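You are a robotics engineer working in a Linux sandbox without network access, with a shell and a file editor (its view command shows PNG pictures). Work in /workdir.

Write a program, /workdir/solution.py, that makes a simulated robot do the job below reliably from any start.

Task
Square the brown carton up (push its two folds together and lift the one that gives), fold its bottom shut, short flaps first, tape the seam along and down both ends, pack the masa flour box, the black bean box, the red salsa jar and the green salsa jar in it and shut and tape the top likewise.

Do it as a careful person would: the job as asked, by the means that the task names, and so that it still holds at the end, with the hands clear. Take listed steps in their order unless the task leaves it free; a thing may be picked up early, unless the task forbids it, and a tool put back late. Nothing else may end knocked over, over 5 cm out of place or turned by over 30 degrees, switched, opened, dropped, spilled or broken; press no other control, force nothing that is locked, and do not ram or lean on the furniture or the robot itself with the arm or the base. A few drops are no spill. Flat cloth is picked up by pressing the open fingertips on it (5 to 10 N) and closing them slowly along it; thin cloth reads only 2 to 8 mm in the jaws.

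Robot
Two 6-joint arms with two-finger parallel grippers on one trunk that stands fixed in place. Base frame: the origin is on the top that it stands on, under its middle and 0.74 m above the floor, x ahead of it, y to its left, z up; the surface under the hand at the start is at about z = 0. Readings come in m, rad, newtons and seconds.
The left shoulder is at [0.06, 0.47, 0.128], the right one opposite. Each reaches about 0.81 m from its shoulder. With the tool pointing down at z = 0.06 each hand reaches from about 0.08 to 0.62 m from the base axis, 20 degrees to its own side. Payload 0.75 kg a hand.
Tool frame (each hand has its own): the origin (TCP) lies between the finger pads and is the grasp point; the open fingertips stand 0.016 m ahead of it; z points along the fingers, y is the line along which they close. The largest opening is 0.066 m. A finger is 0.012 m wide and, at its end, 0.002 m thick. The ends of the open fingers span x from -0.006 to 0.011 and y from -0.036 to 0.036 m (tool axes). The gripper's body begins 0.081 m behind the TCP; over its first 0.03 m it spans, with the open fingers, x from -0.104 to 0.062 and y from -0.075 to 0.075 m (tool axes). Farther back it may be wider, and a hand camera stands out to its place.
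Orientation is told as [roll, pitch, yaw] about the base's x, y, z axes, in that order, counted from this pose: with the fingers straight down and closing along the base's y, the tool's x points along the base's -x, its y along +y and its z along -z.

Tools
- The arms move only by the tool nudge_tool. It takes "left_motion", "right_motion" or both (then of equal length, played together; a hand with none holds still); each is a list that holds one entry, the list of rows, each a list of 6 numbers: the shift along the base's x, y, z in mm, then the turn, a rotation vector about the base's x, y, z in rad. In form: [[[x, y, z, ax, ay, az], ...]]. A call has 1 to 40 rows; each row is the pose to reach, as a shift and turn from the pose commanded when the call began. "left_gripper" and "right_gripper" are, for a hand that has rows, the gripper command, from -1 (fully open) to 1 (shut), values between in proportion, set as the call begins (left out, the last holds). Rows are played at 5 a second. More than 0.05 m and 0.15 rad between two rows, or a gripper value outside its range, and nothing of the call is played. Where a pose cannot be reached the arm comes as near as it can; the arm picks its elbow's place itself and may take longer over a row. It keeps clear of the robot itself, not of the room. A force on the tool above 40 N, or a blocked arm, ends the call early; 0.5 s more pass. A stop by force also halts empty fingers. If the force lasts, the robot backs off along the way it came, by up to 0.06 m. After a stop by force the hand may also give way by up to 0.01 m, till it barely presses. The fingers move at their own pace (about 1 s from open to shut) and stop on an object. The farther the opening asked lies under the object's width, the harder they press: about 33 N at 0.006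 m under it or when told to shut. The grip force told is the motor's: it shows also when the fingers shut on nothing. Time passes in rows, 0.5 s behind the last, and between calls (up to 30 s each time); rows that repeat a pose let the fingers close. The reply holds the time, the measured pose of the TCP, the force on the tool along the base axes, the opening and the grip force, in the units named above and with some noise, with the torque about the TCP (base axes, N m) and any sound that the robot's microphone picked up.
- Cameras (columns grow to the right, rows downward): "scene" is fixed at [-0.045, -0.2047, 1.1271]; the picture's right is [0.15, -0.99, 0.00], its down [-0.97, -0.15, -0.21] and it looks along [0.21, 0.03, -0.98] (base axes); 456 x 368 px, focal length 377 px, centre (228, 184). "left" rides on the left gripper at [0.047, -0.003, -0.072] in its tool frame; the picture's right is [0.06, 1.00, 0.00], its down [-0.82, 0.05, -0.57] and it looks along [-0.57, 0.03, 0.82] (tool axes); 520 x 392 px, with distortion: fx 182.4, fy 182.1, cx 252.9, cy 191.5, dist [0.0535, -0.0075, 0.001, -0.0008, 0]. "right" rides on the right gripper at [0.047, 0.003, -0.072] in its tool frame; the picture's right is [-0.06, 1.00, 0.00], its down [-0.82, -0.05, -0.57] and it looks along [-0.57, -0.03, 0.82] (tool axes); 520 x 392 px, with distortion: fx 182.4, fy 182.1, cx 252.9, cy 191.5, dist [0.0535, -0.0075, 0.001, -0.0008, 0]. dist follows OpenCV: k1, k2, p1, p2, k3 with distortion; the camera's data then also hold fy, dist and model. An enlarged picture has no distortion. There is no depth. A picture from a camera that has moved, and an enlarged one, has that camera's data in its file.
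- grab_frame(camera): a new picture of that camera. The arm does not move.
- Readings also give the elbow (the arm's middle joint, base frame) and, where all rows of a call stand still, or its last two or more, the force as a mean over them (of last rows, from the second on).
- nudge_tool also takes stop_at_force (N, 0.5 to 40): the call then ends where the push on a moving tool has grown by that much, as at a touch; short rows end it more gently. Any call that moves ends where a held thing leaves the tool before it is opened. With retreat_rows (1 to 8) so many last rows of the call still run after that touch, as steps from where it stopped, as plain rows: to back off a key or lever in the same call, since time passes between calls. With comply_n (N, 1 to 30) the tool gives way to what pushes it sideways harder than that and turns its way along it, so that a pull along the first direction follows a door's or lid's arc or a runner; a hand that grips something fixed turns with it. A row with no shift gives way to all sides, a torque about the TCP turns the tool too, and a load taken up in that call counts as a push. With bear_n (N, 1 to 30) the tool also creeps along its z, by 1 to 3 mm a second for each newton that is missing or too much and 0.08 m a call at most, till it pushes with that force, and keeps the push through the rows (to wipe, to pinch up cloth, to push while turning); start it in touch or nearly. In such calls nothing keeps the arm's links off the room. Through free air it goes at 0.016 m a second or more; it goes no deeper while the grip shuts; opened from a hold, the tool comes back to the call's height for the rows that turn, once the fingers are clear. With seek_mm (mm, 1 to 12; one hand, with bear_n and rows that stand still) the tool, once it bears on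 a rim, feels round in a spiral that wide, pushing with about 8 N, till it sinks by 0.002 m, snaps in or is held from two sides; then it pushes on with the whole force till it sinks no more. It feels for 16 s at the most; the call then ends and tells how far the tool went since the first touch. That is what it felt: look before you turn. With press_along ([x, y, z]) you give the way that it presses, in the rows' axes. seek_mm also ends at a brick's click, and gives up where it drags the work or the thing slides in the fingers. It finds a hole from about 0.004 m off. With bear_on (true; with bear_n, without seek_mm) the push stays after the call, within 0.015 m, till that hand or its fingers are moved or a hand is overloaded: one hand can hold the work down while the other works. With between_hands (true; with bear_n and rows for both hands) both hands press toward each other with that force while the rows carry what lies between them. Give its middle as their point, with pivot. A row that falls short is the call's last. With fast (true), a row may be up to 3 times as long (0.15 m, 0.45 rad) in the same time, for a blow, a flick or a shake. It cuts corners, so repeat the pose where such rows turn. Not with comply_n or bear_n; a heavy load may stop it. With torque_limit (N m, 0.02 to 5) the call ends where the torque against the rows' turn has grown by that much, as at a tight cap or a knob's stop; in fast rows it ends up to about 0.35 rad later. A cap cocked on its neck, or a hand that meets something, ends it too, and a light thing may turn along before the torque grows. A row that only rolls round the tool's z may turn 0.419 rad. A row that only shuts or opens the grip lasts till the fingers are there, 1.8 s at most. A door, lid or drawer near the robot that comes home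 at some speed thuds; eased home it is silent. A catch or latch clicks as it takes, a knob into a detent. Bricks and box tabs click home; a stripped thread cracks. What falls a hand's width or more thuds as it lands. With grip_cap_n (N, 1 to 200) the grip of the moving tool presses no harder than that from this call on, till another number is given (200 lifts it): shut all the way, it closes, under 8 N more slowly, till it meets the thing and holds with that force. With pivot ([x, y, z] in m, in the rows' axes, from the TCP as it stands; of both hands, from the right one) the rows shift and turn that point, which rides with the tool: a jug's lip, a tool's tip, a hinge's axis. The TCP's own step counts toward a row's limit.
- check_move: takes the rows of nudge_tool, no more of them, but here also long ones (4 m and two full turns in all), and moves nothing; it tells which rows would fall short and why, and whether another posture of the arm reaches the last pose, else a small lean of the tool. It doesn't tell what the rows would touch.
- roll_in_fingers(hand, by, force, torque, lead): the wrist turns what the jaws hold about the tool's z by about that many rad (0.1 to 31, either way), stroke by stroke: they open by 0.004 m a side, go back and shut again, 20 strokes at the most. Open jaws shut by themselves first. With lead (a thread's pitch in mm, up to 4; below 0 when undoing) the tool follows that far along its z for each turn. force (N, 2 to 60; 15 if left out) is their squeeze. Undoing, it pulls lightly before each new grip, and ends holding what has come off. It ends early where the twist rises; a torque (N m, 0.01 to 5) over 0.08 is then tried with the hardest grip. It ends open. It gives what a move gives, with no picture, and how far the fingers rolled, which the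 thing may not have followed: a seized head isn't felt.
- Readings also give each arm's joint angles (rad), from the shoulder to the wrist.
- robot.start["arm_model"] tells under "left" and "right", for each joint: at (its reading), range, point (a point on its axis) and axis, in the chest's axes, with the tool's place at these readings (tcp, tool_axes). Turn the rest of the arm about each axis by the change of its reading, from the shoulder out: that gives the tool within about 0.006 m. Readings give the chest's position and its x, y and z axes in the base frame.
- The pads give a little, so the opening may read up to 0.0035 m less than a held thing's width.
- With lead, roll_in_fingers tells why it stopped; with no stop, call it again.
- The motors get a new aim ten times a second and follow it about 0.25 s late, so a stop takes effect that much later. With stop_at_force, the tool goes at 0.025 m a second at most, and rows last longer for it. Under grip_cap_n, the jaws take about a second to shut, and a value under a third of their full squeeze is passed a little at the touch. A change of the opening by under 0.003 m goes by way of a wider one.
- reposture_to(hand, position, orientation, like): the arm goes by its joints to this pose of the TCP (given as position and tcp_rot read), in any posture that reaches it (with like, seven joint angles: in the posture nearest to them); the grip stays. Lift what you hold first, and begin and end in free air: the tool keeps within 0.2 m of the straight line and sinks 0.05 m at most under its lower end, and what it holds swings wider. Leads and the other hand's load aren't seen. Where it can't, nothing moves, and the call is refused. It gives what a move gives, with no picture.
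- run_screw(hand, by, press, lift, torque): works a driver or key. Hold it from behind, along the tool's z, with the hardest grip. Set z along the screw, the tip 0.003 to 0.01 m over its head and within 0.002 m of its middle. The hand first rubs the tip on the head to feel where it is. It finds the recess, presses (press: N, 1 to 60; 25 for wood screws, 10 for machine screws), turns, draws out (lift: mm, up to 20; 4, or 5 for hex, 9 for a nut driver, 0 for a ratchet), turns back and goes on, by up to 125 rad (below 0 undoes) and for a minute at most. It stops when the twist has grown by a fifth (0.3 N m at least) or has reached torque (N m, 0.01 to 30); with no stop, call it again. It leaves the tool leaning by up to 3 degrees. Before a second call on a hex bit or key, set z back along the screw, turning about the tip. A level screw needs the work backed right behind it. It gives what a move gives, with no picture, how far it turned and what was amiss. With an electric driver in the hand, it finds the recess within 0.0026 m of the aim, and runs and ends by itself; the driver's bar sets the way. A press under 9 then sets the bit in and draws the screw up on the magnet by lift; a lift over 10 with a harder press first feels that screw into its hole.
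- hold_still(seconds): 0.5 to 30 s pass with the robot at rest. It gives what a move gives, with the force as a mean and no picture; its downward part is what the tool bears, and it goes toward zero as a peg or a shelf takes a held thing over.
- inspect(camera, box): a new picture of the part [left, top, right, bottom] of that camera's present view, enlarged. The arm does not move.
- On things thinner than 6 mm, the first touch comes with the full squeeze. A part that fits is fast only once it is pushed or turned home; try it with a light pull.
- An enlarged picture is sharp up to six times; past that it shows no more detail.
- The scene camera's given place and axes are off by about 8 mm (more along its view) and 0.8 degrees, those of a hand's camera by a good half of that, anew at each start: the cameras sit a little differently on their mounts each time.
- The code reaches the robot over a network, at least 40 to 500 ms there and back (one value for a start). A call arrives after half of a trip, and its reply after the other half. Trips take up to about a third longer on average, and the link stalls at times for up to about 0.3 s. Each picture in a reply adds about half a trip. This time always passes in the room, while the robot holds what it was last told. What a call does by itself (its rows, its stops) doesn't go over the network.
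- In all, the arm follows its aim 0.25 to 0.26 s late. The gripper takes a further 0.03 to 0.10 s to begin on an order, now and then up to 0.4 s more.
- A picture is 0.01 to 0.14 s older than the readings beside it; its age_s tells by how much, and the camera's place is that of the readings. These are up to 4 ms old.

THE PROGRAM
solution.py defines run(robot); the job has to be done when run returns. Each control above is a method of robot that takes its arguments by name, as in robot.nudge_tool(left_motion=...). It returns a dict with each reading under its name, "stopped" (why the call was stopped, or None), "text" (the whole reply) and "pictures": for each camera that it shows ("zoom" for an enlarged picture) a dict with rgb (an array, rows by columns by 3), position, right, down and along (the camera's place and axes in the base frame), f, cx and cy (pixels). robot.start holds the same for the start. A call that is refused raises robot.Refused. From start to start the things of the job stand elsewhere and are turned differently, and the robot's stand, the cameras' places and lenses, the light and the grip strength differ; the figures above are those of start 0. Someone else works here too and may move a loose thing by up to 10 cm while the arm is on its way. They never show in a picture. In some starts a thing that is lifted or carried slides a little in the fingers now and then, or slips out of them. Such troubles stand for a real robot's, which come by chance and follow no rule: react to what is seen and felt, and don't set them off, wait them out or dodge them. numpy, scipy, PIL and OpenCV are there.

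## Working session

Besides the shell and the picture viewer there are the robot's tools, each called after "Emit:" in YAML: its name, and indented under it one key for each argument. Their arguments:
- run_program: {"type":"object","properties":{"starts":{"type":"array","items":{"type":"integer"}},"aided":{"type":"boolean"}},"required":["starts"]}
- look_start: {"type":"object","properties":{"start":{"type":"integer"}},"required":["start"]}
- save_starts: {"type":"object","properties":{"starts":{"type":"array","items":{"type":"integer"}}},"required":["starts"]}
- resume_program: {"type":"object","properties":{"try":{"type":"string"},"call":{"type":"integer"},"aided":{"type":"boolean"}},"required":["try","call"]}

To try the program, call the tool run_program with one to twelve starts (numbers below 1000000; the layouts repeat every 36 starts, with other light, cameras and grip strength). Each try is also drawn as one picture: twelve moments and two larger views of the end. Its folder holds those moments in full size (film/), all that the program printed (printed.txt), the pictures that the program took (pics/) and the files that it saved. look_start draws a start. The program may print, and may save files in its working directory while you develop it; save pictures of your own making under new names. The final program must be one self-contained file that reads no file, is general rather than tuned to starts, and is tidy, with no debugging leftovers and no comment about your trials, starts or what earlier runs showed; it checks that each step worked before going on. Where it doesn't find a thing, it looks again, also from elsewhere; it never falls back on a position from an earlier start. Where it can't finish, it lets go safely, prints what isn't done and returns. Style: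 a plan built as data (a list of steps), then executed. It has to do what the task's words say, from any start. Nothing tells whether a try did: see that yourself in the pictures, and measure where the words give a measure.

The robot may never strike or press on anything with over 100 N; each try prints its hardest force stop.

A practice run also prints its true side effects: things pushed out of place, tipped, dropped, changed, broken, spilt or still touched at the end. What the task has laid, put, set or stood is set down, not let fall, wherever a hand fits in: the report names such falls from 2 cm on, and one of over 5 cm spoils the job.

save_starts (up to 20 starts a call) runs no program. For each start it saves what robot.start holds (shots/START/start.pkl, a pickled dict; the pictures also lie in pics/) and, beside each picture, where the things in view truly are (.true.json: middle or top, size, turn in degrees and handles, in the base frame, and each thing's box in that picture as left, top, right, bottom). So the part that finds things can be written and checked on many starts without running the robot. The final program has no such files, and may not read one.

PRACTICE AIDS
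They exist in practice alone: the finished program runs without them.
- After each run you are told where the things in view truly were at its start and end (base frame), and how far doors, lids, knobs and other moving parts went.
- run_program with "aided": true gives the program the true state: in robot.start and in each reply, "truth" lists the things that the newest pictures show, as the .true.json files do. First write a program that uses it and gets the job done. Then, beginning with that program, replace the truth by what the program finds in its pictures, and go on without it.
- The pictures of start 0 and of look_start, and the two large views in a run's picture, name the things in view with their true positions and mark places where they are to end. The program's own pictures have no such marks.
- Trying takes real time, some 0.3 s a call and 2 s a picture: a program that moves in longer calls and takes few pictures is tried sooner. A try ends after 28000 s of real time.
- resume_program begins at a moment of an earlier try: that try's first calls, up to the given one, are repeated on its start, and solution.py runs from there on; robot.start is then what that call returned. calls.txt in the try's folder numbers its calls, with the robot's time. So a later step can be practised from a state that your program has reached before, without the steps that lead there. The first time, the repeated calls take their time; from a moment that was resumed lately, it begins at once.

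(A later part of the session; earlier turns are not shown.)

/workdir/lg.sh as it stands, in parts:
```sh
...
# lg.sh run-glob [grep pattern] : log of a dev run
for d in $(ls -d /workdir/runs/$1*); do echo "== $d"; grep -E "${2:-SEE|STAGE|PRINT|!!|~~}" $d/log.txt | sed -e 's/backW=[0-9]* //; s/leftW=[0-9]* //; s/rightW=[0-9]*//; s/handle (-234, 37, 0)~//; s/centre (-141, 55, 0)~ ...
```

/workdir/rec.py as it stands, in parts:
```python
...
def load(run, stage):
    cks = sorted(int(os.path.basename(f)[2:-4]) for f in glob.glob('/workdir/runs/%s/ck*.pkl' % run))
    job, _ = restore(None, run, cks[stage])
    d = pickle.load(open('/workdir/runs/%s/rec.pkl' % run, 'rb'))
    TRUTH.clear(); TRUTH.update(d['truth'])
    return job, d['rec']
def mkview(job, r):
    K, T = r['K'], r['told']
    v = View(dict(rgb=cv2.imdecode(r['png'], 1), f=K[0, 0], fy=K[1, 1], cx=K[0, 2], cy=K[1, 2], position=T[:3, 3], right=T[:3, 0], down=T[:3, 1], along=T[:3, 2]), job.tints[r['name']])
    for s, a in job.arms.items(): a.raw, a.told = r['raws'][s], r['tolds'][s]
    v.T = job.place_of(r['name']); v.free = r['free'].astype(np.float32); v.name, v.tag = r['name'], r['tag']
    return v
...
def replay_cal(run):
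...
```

View /workdir/tmp/m.png

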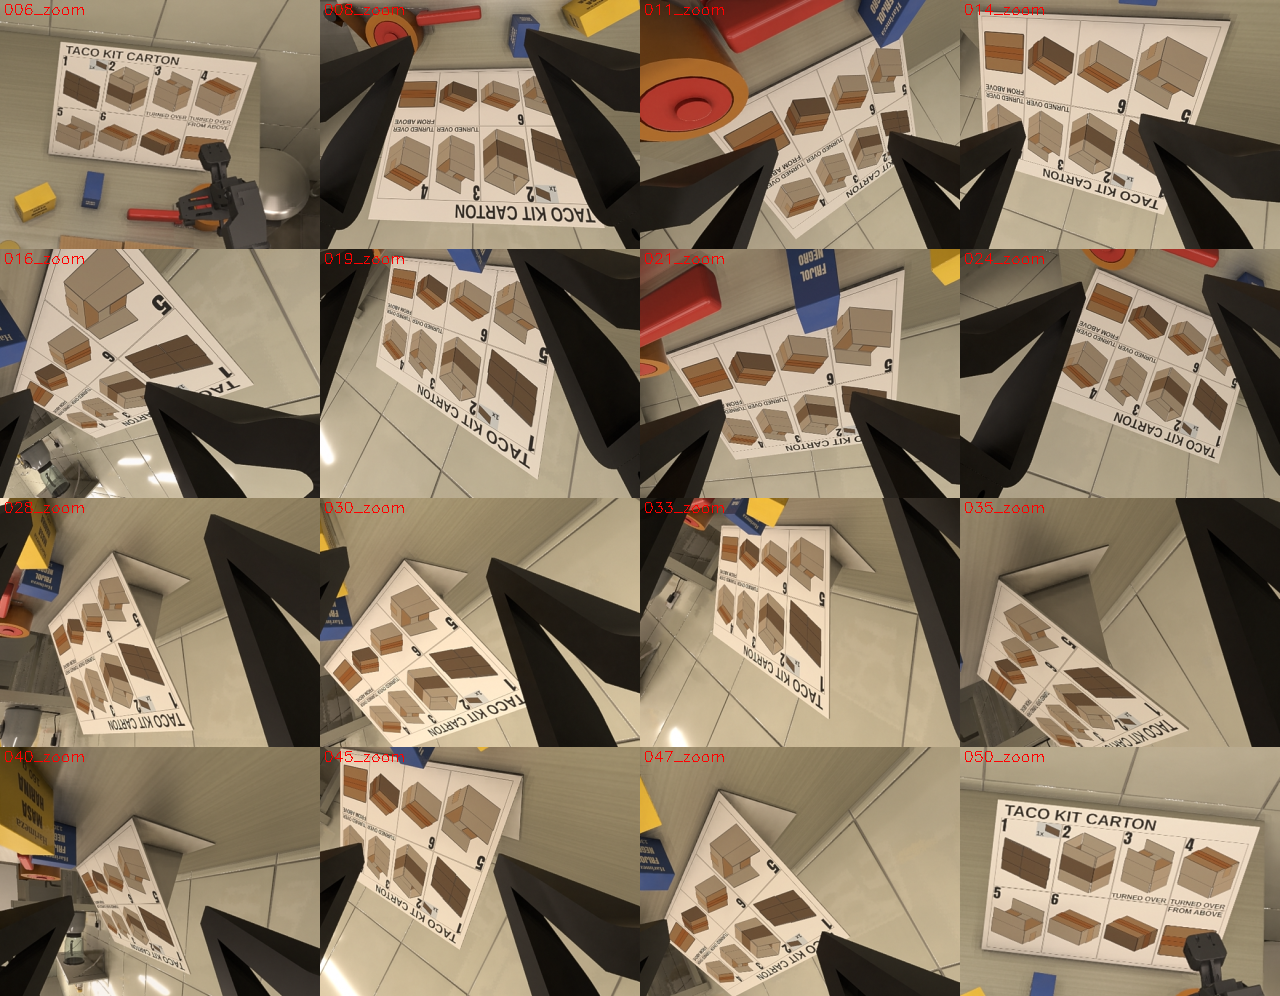

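```bash
cd /workdir && sed -n '/STAGE 3/,/STAGE 5/p' runs/085_start42/log.txt | grep -vE "travel|settle|anchor|grip" | sed 's/dev_run\///; s/ gap [0-9.]*//g; s/, /,/g; s/square_up\///' | cut -c1-185 | head -75
```

```text
[127 258s] STAGE 3 square the carton up cpu 24 squeeze 0.1
[128 258s] SEE find_blank True [0.93] cpu 0.3 [0.036,-0.345,-0.108] TRUE [0.04,-0.342,-0.09]
[132 266s] SEE still_there True [0.92] cpu 0.1 [0.036,-0.345,-0.108] TRUE [0.04,-0.342,-0.09]
[133 270s]     slide_to_middle/move R [0.045,-0.255,0.028] err [-0.6,0.6,3.4] F [2.3,-3.4,18.6]
[134 276s]     slide_to_middle/move R [0.18,-0.034,0.028] err [-0.2,0.6,7.5] F [-1.8,-10.8,10.3]
[135 277s]     slide_to_middle/move R [0.181,-0.035,0.079] err [0.3,-0.9,0.4] F [0.3,0.0,-4.5]
[137 281s] SEE find_blank True [0.98] cpu 0.3 [0.158,-0.126,-0.241] TRUE [0.157,-0.122,-0.221]
[140 286s] SEE still_there True [0.97] cpu 0.1 [0.158,-0.126,-0.241] TRUE [0.157,-0.122,-0.221]
[141 290s]     slide_to_middle/move R [0.159,-0.115,0.03] err [-0.7,3.8,8.5] F [0.0,-3.6,21.8]
[142 294s]     slide_to_middle/move R [0.204,0.035,0.03] err [-0.0,1.6,12.2] F [-3.3,-11.0,10.9]
[143 296s]     slide_to_middle/move R [0.204,0.035,0.08] err [0.1,-0.1,0.1] F [0.4,-0.2,-4.8]
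[149 306s] SEE find_blank True [0.99] cpu 1.0 [0.206,0.023,-0.071] TRUE [0.2,0.028,-0.06]
[153 314s] SEE still_there True [0.97] cpu 0.1 [0.206,0.023,-0.071] TRUE [0.2,0.028,-0.06]
[154 318s]     slide_to_middle/move R [0.204,-0.027,0.029] err [2.5,0.8,10.9] F [-1.5,-4.0,15.4]
[155 320s]     slide_to_middle/move R [0.217,0.013,0.03] err [3.0,1.5,11.0] F [-3.9,-12.0,11.8]
[156 321s]     slide_to_middle/move R [0.218,0.013,0.08] err [0.5,0.0,0.7] F [0.2,0.3,-4.2]
[162 331s] SEE find_blank True [0.99] cpu 0.9 [0.216,0.061,-0.032] TRUE [0.21,0.067,-0.02]
[165 343s]     move_both L [0.226,0.263,0.023] err [-0.5,-0.1,-1.7] F [1.8,-0.9,3.5] R [0.216,-0.113,0.04] err [1.4,-0.5,0.6] F [-0.7,1.5,3.2]
[167 346s]     move_both L [0.225,0.266,0.017] err [1.1,0.5,5.5] F [-5.1,12.9,27.1] R [0.213,-0.115,0.032] err [1.7,2.6,9.6] F [-0.6,-10.1,25.5]
[168 348s]     move_both L [0.227,0.258,0.02] err [1.4,0.1,0.9] F [-3.8,2.5,1.8] R [0.213,-0.107,0.044] err [-1.1,1.1,0.3] F [-2.8,-5.1,-0.4]
[172 353s]     move_both L [0.224,0.249,0.017] err [-1.4,4.5,-1.6] F [-5.2,14.2,9.7] R [0.213,-0.097,0.04] err [-1.6,-4.2,-3.1] F [-2.8,-11.9,1.1]
[173 356s]     move R [0.223,-0.087,0.103] err [7.0,-14.7,-6.8] F [0.5,-16.1,-3.4]
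[174 360s]     move R [0.214,-0.099,0.041] err [-0.4,-1.7,-2.6] F [0.4,-0.2,5.9]
[175 362s]     move_both L [0.226,0.265,0.076] err [-0.6,1.7,-0.2] F [-0.7,0.0,-6.6] R [0.215,-0.114,0.09] err [0.8,-1.1,-1.9] F [-0.5,-0.8,-5.5]
[180 369s] SEE find_blank True [0.99] cpu 0.9 [0.218,0.061,-0.032] TRUE [0.212,0.065,-0.02]
[183 381s]     move_both L [0.227,0.263,0.027] err [-1.2,-0.2,2.1] F [0.4,-1.6,3.7] R [0.216,-0.114,0.041] err [0.4,-0.8,1.1] F [1.5,2.3,3.1]
[185 384s]     move_both L [0.227,0.264,0.017] err [1.9,-0.6,5.3] F [-5.2,14.6,29.3] R [0.215,-0.116,0.032] err [2.4,2.1,9.7] F [-3.2,-9.2,24.0]
[186 386s]     move_both L [0.229,0.259,0.017] err [1.4,1.0,-1.7] F [-2.7,3.7,2.5] R [0.217,-0.108,0.045] err [1.2,0.2,0.1] F [0.0,-0.7,-3.3]
[190 391s]     move_both L [0.225,0.248,0.017] err [-1.8,3.9,-1.6] F [-6.9,15.9,10.6] R [0.217,-0.098,0.043] err [0.7,-4.9,-1.4] F [-5.3,-17.1,8.1]
[191 394s]     move R [0.226,-0.085,0.103] err [9.1,-12.4,-7.6] F [0.0,-13.9,-5.1]
[192 397s]     move R [0.235,-0.06,0.142] err [13.4,-118.1,-11.2] F [3.0,3.2,2.3] !! ['stopped in row 7 (left hand): the force on the tool passed its limit at 50 N (the readings are fro
[192 397s] PRINT Could not square the carton up: a move ended early (stopped in row 7 (left hand): the force on the tool passed its limit at 50 N (the readings are from after the stop);
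[195 401s]     back_off/let_go/move R [0.233,-0.08,0.198] err [-0.6,-1.3,0.7] F [-0.5,0.7,-4.5]
[197 405s]    ~~ back_off/let_go/move left {'table': -7}
[198 407s]     back_off/let_go/move L [0.23,0.278,0.069] err [0.2,0.2,1.5] F [-1.8,-1.0,-5.3]
[205 419s] SEE find_blank True [0.96] cpu 0.9 [0.231,0.059,0.011] TRUE [0.222,0.068,0.02]
[208 431s]     move_both L [0.23,0.263,0.025] err [-1.9,1.7,-0.3] F [0.6,-1.6,4.1] R [0.235,-0.116,0.039] err [-0.8,-0.6,-0.3] F [0.3,0.8,2.9]
[211 435s]     move_both L [0.231,0.263,0.017] err [1.2,-0.7,5.8] F [-8.2,18.7,30.2] R [0.236,-0.116,0.032] err [3.1,2.7,9.6] F [-1.7,-5.2,16.9]
[212 437s]     move_both L [0.233,0.255,0.019] err [1.0,-1.7,-0.2] F [-3.2,3.1,3.5] R [0.235,-0.109,0.044] err [-0.8,0.4,0.9] F [-2.2,-4.0,-1.4]
[216 442s]     move_both L [0.234,0.243,0.02] err [1.9,0.5,0.6] F [-3.3,2.9,0.5] R [0.235,-0.096,0.042] err [-0.6,-1.5,-1.6] F [-3.0,-5.2,0.5]
[217 445s]     move R [0.238,-0.08,0.107] err [2.0,-5.7,-3.2] F [-0.1,-3.3,-4.2]
[218 450s]     move R [0.248,0.024,0.173] err [14.2,-32.6,20.3] F [3.7,4.3,5.0] !! ['stopped in row 18 (right hand): the force on the tool passed its limit at 41 N (the readings are fro
[218 450s] PRINT Could not square the carton up: a move ended early (stopped in row 18 (right hand): the force on the tool passed its limit at 41 N (the readings are from after the stop
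[221 454s]     back_off/let_go/move R [0.247,0.004,0.228] err [-0.7,-0.7,-0.4] F [-0.3,2.0,-4.5]
[223 458s]    ~~ back_off/let_go/move left {'table': -5}
[224 460s]     back_off/let_go/move L [0.237,0.272,0.07] err [-0.5,-0.9,0.3] F [-1.4,-1.3,-4.9]
[231 472s] SEE find_blank True [0.97] cpu 1.0 [0.254,0.058,0.106] TRUE [0.246,0.065,0.111]
[235 480s] SEE still_there True [0.87] cpu 0.1 [0.254,0.058,0.106] TRUE [0.246,0.065,0.111]
[236 484s]     slide_to_middle/move R [0.258,0.01,0.03] err [0.8,2.8,13.1] F [0.6,2.2,18.2]
[237 485s]     slide_to_middle/move R [0.212,0.014,0.03] err [10.6,1.9,12.9] F [4.1,3.6,4.4]
[238 487s]     slide_to_middle/move R [0.212,0.015,0.079] err [-0.1,0.7,-0.4] F [0.1,0.4,-3.5]
[244 497s] SEE find_blank True [0.99] cpu 0.6 [0.209,0.062,-0.019] TRUE [0.203,0.068,-0.0]
[247 509s]     move_both L [0.215,0.263,0.027] err [-1.1,-0.8,1.7] F [1.4,-1.0,4.3] R [0.209,-0.114,0.041] err [-0.2,-1.2,0.8] F [0.0,1.7,2.9]
[250 513s]     move_both L [0.215,0.265,0.018] err [0.8,-0.8,6.5] F [1.0,-0.9,1.0] R [0.211,-0.115,0.033] err [4.0,1.9,10.3] F [-0.8,0.1,0.7] !! ['stopped in row 3 (left hand): the forc
[250 513s] PRINT Could not square the carton up: a move ended early (stopped in row 3 (left hand): the force on the tool passed its limit at 46 N (the readings are from after the stop);
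[253 518s]     back_off/let_go/move R [0.209,-0.134,0.089] err [-0.4,0.6,1.6] F [-1.0,0.3,-5.4]
[255 521s] PRINT While backing off: a move ended early (stopped in row 1 (left hand): the force on the tool passed its limit at 48 N (the readings are from after the stop); the commande
[263 535s] SEE find_blank True [0.99] cpu 0.7 [0.21,0.061,-0.017] TRUE [0.203,0.068,-0.0]
[266 548s]     move_both L [0.217,0.263,0.024] err [0.7,0.4,-0.9] F [1.3,-0.8,4.0] R [0.208,-0.113,0.034] err [-2.7,-0.1,-6.1] F [-0.1,2.0,3.5]
[269 552s]     move_both L [0.215,0.265,0.017] err [0.7,-0.2,5.7] F [-7.8,18.1,32.3] R [0.209,-0.117,0.033] err [1.4,0.9,9.7] F [-3.1,-10.6,26.2]
[270 554s]     move_both L [0.216,0.257,0.02] err [-0.3,-0.6,0.1] F [-3.8,4.1,2.9] R [0.211,-0.109,0.044] err [0.6,-1.2,0.7] F [-1.7,-4.5,-1.8]
[274 559s]     move_both L [0.216,0.246,0.02] err [0.2,2.4,0.8] F [-6.3,10.9,8.2] R [0.21,-0.099,0.04] err [-0.8,-5.8,-2.9] F [-3.1,-9.8,-0.1]
[275 562s]     move R [0.213,-0.081,0.106] err [2.4,-8.8,-4.1] F [-0.6,-10.8,-2.6]
[276 566s]     move R [0.223,0.054,0.185] err [9.5,-4.2,31.6] F [-3.5,-23.4,18.1]
[279 566s] SEE find_tube True [0.98] cpu 0.8 [ 0.219  0.12  -0.028  1.735] backW=81 leftW=99 rightW=99
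[280 572s]     move L [0.218,0.304,0.09] err [0.3,0.4,1.0] F [-0.8,-2.8,-4.5]
[282 577s]     move R [0.217,0.106,0.123] err [2.9,-3.2,0.4] F [-2.6,-10.7,-0.1]
[283 582s]     move R [0.209,-0.073,0.179] err [-1.7,-2.7,-2.0] F [2.4,8.1,1.3]
[283 582s] STAGE 4 stand the carton on its top cpu 36 squeeze 0.0
[288 588s] SEE find_tube True [0.84] cpu 1.0 [ 0.214  0.192 -0.005  1.725] backW=134 leftW=46 rightW=46
[293 606s]     stand_up/move_both L [0.214,0.351,0.118] err [-0.4,-0.3,2.2] F [0.9,2.8,3.4] R [0.213,0.056,0.117] err [-0.1,-1.1,0.9] F [-1.9,-5.7,4.2]
[295 609s]     stand_up/move_both L [0.211,0.323,0.115] err [-0.5,-1.3,-1.5] F [4.0,3.6,-3.9] R [0.219,0.079,0.123] err [12.0,-4.7,5.1] F [-2.0,-16.3,7.2]
[296 615s]     stand_up/move_both L [0.281,0.123,0.168] err [1.2,-0.7,-3.9] F [-5.6,2.3,2.1] R [0.241,-0.109,0.171] err [-0.5,0.8,-1.3] F [-0.7,0.0,3.4]
[297 618s]     stand_up/move_both L [0.294,0.168,0.122] err [0.4,-0.2,-3.6] F [5.3,-3.0,-4.0] R [0.238,-0.152,0.127] err [-0.1,-0.4,0.7] F [3.0,3.4,-3.9]
[297 618s] STAGE 5 crease the short bottom flaps cpu 38 squeeze 0.1
```

```bash
cd /workdir && sed -n '/STAGE 3/,/PRINT/p' runs/085_start53/log.txt | grep -vE "travel|settle|anchor|grip" | sed 's/dev_run\///; s/ gap [0-9.]*//g; s/, /,/g; s/square_up\///' | cut -c1-185 | tail -16
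```

```text
[165 295s]     slide_to_middle/move R [0.203,0.036,0.028] err [-3.2,2.8,10.1] F [-4.3,-12.0,9.1]
[166 296s]     slide_to_middle/move R [0.204,0.036,0.079] err [0.6,0.4,0.3] F [1.1,0.8,-4.7]
[172 305s] SEE find_blank True [0.98] cpu 1.0 [0.207,0.035,-0.158] TRUE [0.206,0.035,-0.16]
[175 315s]     move_both L [0.243,0.235,0.025] err [0.1,0.5,0.2] F [1.4,-0.6,3.7] R [0.184,-0.137,0.04] err [0.5,-0.2,0.4] F [-0.2,1.3,3.2]
[176 316s]     move_both L [0.24,0.236,0.015] err [0.1,-0.7,4.5] F [-2.1,5.7,16.8] R [0.182,-0.14,0.031] err [2.0,2.3,7.6] F [-1.0,-9.3,24.9]
[177 318s]     move_both L [0.242,0.229,0.018] err [0.5,-0.2,0.5] F [-2.8,4.2,3.0] R [0.184,-0.131,0.043] err [0.0,0.8,1.0] F [-3.1,-4.8,0.2]
[181 322s]     move_both L [0.241,0.219,0.017] err [1.6,3.3,-1.0] F [-3.3,4.4,2.0] R [0.187,-0.12,0.041] err [1.0,-2.7,-0.8] F [-0.7,-7.1,-0.8]
[182 325s]     move R [0.192,-0.097,0.111] err [2.5,-0.2,2.3] F [1.2,-0.4,-5.4]
[183 329s]     move R [0.212,0.032,0.153] err [2.2,-0.3,0.8] F [-0.7,-8.4,-1.4]
[186 329s] SEE find_tube True [0.77] cpu 1.3 [ 0.198  0.032 -0.728  1.021] backW=178 leftW=2 rightW=2
[187 333s]     move L [0.249,0.275,0.087] err [-0.1,0.3,-0.7] F [-0.8,-1.1,-5.5]
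[189 338s]     move R [0.22,0.083,0.122] err [2.0,-0.2,1.3] F [-2.2,-9.4,-0.6]
[190 342s]     move R [0.192,-0.094,0.18] err [1.7,1.0,1.0] F [1.4,7.0,1.3]
[190 342s] STAGE 4 stand the carton on its top cpu 36 squeeze 0.2
[195 347s] SEE find_tube False [0.99] cpu 1.2 [ 0.219  0.079 -0.158  1.451] backW=178 leftW=2 rightW=2
[195 347s] PRINT Could not stand the carton on its top: the carton is not open.
```

```bash
cd /workdir
sed -n '/STAGE 7/,/STAGE 8/p' runs/085_start15/log.txt | grep -E "SEE|DAB|PRINT|press_seam/move|dab/move" | sed 's/dev_run\///; s/ gap [0-9.]*//g; s/, /,/g; s/backW=[0-9]* //; s/leftW=[0-9]* //; s/rightW=[0-9]*//; s/handle (-234,37,0)~//; s/centre (-141,55,0)~//' | cut -c1-150 | awk '/dab\/move/{c++; if(c%2==0 || c>24) next} /DAB top True 2/{next} {print}' | head -44
```

```text
[264 527s] SEE see_gun True [0.93,0.89] cpu 0.1 [0.252,-0.543,-1.421] err at grip [0.9,0.8,0.0] 0.6
[270 533s] SEE see_gun_grip None [0.93] cpu 0.2 grip [-175.0,37.0,-8.7] alpha 91.3 twist 1.0 TRUE [-230.1,37.8,-3.3] [-137.0,54.6,-4.7]
[273 540s] SEE see_gun_grip None [0.96] cpu 0.2 grip [-175.0,37.0,-8.5] alpha 88.9 twist 0.2 TRUE [-229.2,40.0,1.8] [-135.3,56.9,-0.2]
[275 543s] SEE see_gun_grip None [0.96] cpu 0.2 grip [-175.0,37.0,-8.5] alpha 88.9 twist 0.3 TRUE [-228.7,40.4,2.6] [-135.2,57.6,0.0]
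[277 546s]     dab/dab/move R [0.353,0.08,0.347] err [14.5,-2.6,-6.3] F [3.2,1.8,-0.2] !! ['heard: rip']
[279 548s]     dab/dab/move R [0.347,0.074,0.336] err [18.5,-4.6,-5.3] F [4.3,0.5,-0.7] !! ['heard: rip']
[281 550s]     dab/dab/move R [0.341,0.068,0.335] err [22.5,-5.3,-5.1] F [5.7,2.2,-0.3] !! ['heard: rip']
[283 553s]     dab/dab/move R [0.334,0.061,0.335] err [26.3,-8.0,-3.8] F [6.7,2.5,-0.3] !! ['heard: rip']
[285 555s]     dab/dab/move R [0.326,0.055,0.333] err [29.4,-9.1,-4.0] F [8.8,1.8,0.0] !! ['heard: rip']
[289 560s] SEE see_gun_grip None [0.94] cpu 0.2 grip [-175.0,37.0,-9.5] alpha 83.0 twist -2.0 TRUE [-224.1,40.8,2.3] [-130.5,56.1,-1.8]
[290 562s]     dab/dab/move R [0.28,0.055,0.335] err [5.3,0.1,-4.9] F [1.1,0.6,-1.3] !! ['heard: snap']
[292 563s] SEE see_gun_grip None [0.95] cpu 0.2 grip [-175.0,37.0,-9.8] alpha 83.3 twist -1.3 TRUE [-226.1,39.6,2.2] [-132.7,55.8,-2.4]
[293 565s]     dab/dab/move R [0.275,0.055,0.331] err [3.6,1.2,-4.5] F [0.4,0.5,0.2]
[295 566s] SEE see_gun_grip None [0.95] cpu 0.2 grip [-175.0,37.0,-9.8] alpha 83.3 twist -1.3 TRUE [-224.1,40.2,2.2] [-130.7,56.4,-2.0]
[296 568s]     dab/dab/move R [0.286,0.051,0.329] err [4.9,0.1,-4.6] F [1.3,0.2,-0.8]
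[298 570s] SEE see_gun_grip None [0.96] cpu 0.2 grip [-175.0,37.0,-9.4] alpha 82.7 twist -1.2 TRUE [-223.6,40.1,1.9] [-130.2,56.5,-1.6]
[299 572s]     dab/dab/move R [0.274,0.062,0.33] err [1.8,0.4,-3.5] F [0.4,0.4,-0.8]
[301 573s] SEE see_gun_grip None [0.95] cpu 0.2 grip [-175.0,37.0,-9.8] alpha 83.2 twist -1.0 TRUE [-224.5,40.5,1.3] [-130.1,56.8,-3.0]
[301 573s] DAB top False 12 -12.0
[302 575s]     dab/dab/move R [0.248,0.044,0.338] err [3.2,1.6,-5.2] F [1.1,0.1,-0.2]
[304 576s] SEE see_gun_grip None [0.98] cpu 0.2 grip [-175.0,37.0,-9.9] alpha 82.7 twist -1.3 TRUE [-224.4,40.8,1.5] [-131.3,57.2,-2.2]
[305 578s]     dab/dab/move R [0.244,0.042,0.334] err [2.7,1.5,-5.2] F [1.7,0.0,-0.5]
[307 579s] SEE see_gun_grip None [0.98] cpu 0.2 grip [-175.0,37.0,-9.6] alpha 82.1 twist -1.1 TRUE [-225.3,40.8,1.0] [-131.3,57.1,-0.9]
[308 581s]     dab/dab/move R [0.257,0.038,0.331] err [4.9,0.4,-5.9] F [-1.9,-1.3,-1.7]
[310 582s] SEE see_gun_grip None [0.97] cpu 0.2 grip [-175.0,37.0,-9.2] alpha 82.2 twist -0.9 TRUE [-224.1,40.4,1.7] [-130.2,56.8,-1.3]
[313 586s] SEE see_gun_grip None [0.97] cpu 0.2 grip [-175.0,37.0,-9.6] alpha 82.2 twist -1.1 TRUE [-223.7,40.9,1.6] [-130.7,56.7,-1.3]
[313 586s] DAB top False 12 -12.0
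[313 586s] PRINT Could not tape the bottom seam and one end: the tape does not stick.
[315 589s] SEE see_gun_grip None [0.96] cpu 0.2 grip [-175.0,37.0,-9.7] alpha 82.2 twist -1.2 TRUE [-223.4,39.3,0.6] [-129.5,55.9,-2.2]
[320 601s] SEE see_gun True [0.93,0.88] cpu 0.1 [0.255,-0.555,-1.425] err at grip [-0.4,0.7,0.0] 1.4
[333 622s] SEE see_carton None [0.98] cpu 1.3 [136.0,-71.3] 34.2 flaps [89,91,85,86] TRUE [138.0,-71.0,127.0,32.8] backB=90 frontB=90 leftB=90 rightB=
[345 663s] SEE see_carton None [0.97] cpu 1.7 [232.1,13.1] 21.9 flaps [86,90,88,88] TRUE [232.0,12.0,127.0,20.8] backB=90 frontB=90 leftB=90 rightB=90
[347 670s]     hold_seam/press_seam/move L [0.174,-0.01,0.196] err [-0.2,-1.6,21.5] F [-2.7,7.1,13.8]
[350 671s] SEE see_carton None [0.98] cpu 1.2 [233.2,14.3] 22.8 flaps [90,90,88,91] TRUE [232.0,11.0,126.0,20.8] backB=90 backT=2 frontB=90 leftB=90 r
[352 677s] SEE see_gun True [0.93,0.89] cpu 0.1 [0.253,-0.558,-1.437] err at grip [3.2,0.6,0.0] 0.7
[356 682s] SEE see_gun_grip None [0.96] cpu 0.1 grip [-175.0,37.0,-7.4] alpha 90.9 twist 1.2 TRUE [-231.4,37.2,-3.6] [-137.8,54.2,-5.2]
[359 688s] SEE see_gun_grip None [0.97] cpu 0.1 grip [-175.0,37.0,-6.8] alpha 88.0 twist 0.2 TRUE [-231.5,40.3,1.5] [-137.6,56.5,0.0]
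[361 691s] SEE see_gun_grip None [0.97] cpu 0.2 grip [-175.0,37.0,-6.9] alpha 88.0 twist 0.4 TRUE [-230.6,39.7,2.5] [-137.0,57.2,0.2]
[367 698s] SEE see_gun_grip None [0.96] cpu 0.2 grip [-175.0,37.0,-8.1] alpha 88.6 twist -0.2 TRUE [-230.6,40.3,1.8] [-136.7,57.2,-1.4]
[370 701s] SEE see_gun_grip None [0.95] cpu 0.2 grip [-175.0,37.0,-7.0] alpha 88.4 twist 0.1 TRUE [-232.0,40.1,2.2] [-138.5,57.2,0.1]
[372 704s] DAB top True 8 3.7
[379 712s] SEE see_gun_grip None [0.98] cpu 0.2 grip [-175.0,37.0,-7.0] alpha 89.9 twist 0.6 TRUE [-231.7,40.7,1.8] [-137.8,57.2,0.5]
[381 715s] DAB top True 5 3.6
[384 719s] SEE see_gun_grip None [0.97] cpu 0.2 grip [-175.0,37.0,-6.9] alpha 90.7 twist 0.6 TRUE [-231.9,40.2,2.8] [-138.9,56.4,0.4]
```

```bash
cd /workdir && cat mk.sh && cat dev/parts.txt && wc dev/*.py && cat dev/go.py && cat ed.py
```

```text
#!/bin/bash
# mk.sh [dev files...]: with no arguments the final program is built
cd /workdir/dev
if [ $# = 0 ]; then cat $(cat parts.txt) > ../solution.py; else cat $(cat parts.txt) dbg.py "$@" > ../solution.py; fi
python3 -m py_compile ../solution.py
kin.py cam.py see.py space.py rig.py calib.py things.py steps.py steps2.py plan.py
   196   1316   9768 dev/calib.py
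    33    223   1467 dev/cam.py
    38    172   1542 dev/collect.py
   209   1429  11335 dev/dbg.py
    21    184   1114 dev/e13.py
     4      4     49 dev/go.py
   186    793   5007 dev/kin.py
    90    419   3476 dev/plan.py
   273   1515  12482 dev/rig.py
   114    804   6244 dev/see.py
    76    528   3792 dev/space.py
   356   2192  16724 dev/steps.py
   325   1896  14527 dev/steps2.py
   314   2083  16330 dev/things.py
    17    113    941 dev/x1.py
   102    671   4349 dev/xh.py
  2354  14342 109147 total


def run(robot):
    dev_run(robot, attempts=4)
def sub(f, a, b):
    s = open('/workdir/dev/'+f).read()
    assert s.count(a) == 1, (f, s.count(a), a)
    open('/workdir/dev/'+f,'w').write(s.replace(a, b))
def between(f, a, b, new):
    s = open('/workdir/dev/'+f).read()
    i = s.index(a); j = s.index(b, i) if b else len(s)
    open('/workdir/dev/'+f,'w').write(s[:i] + new + s[j:])
```

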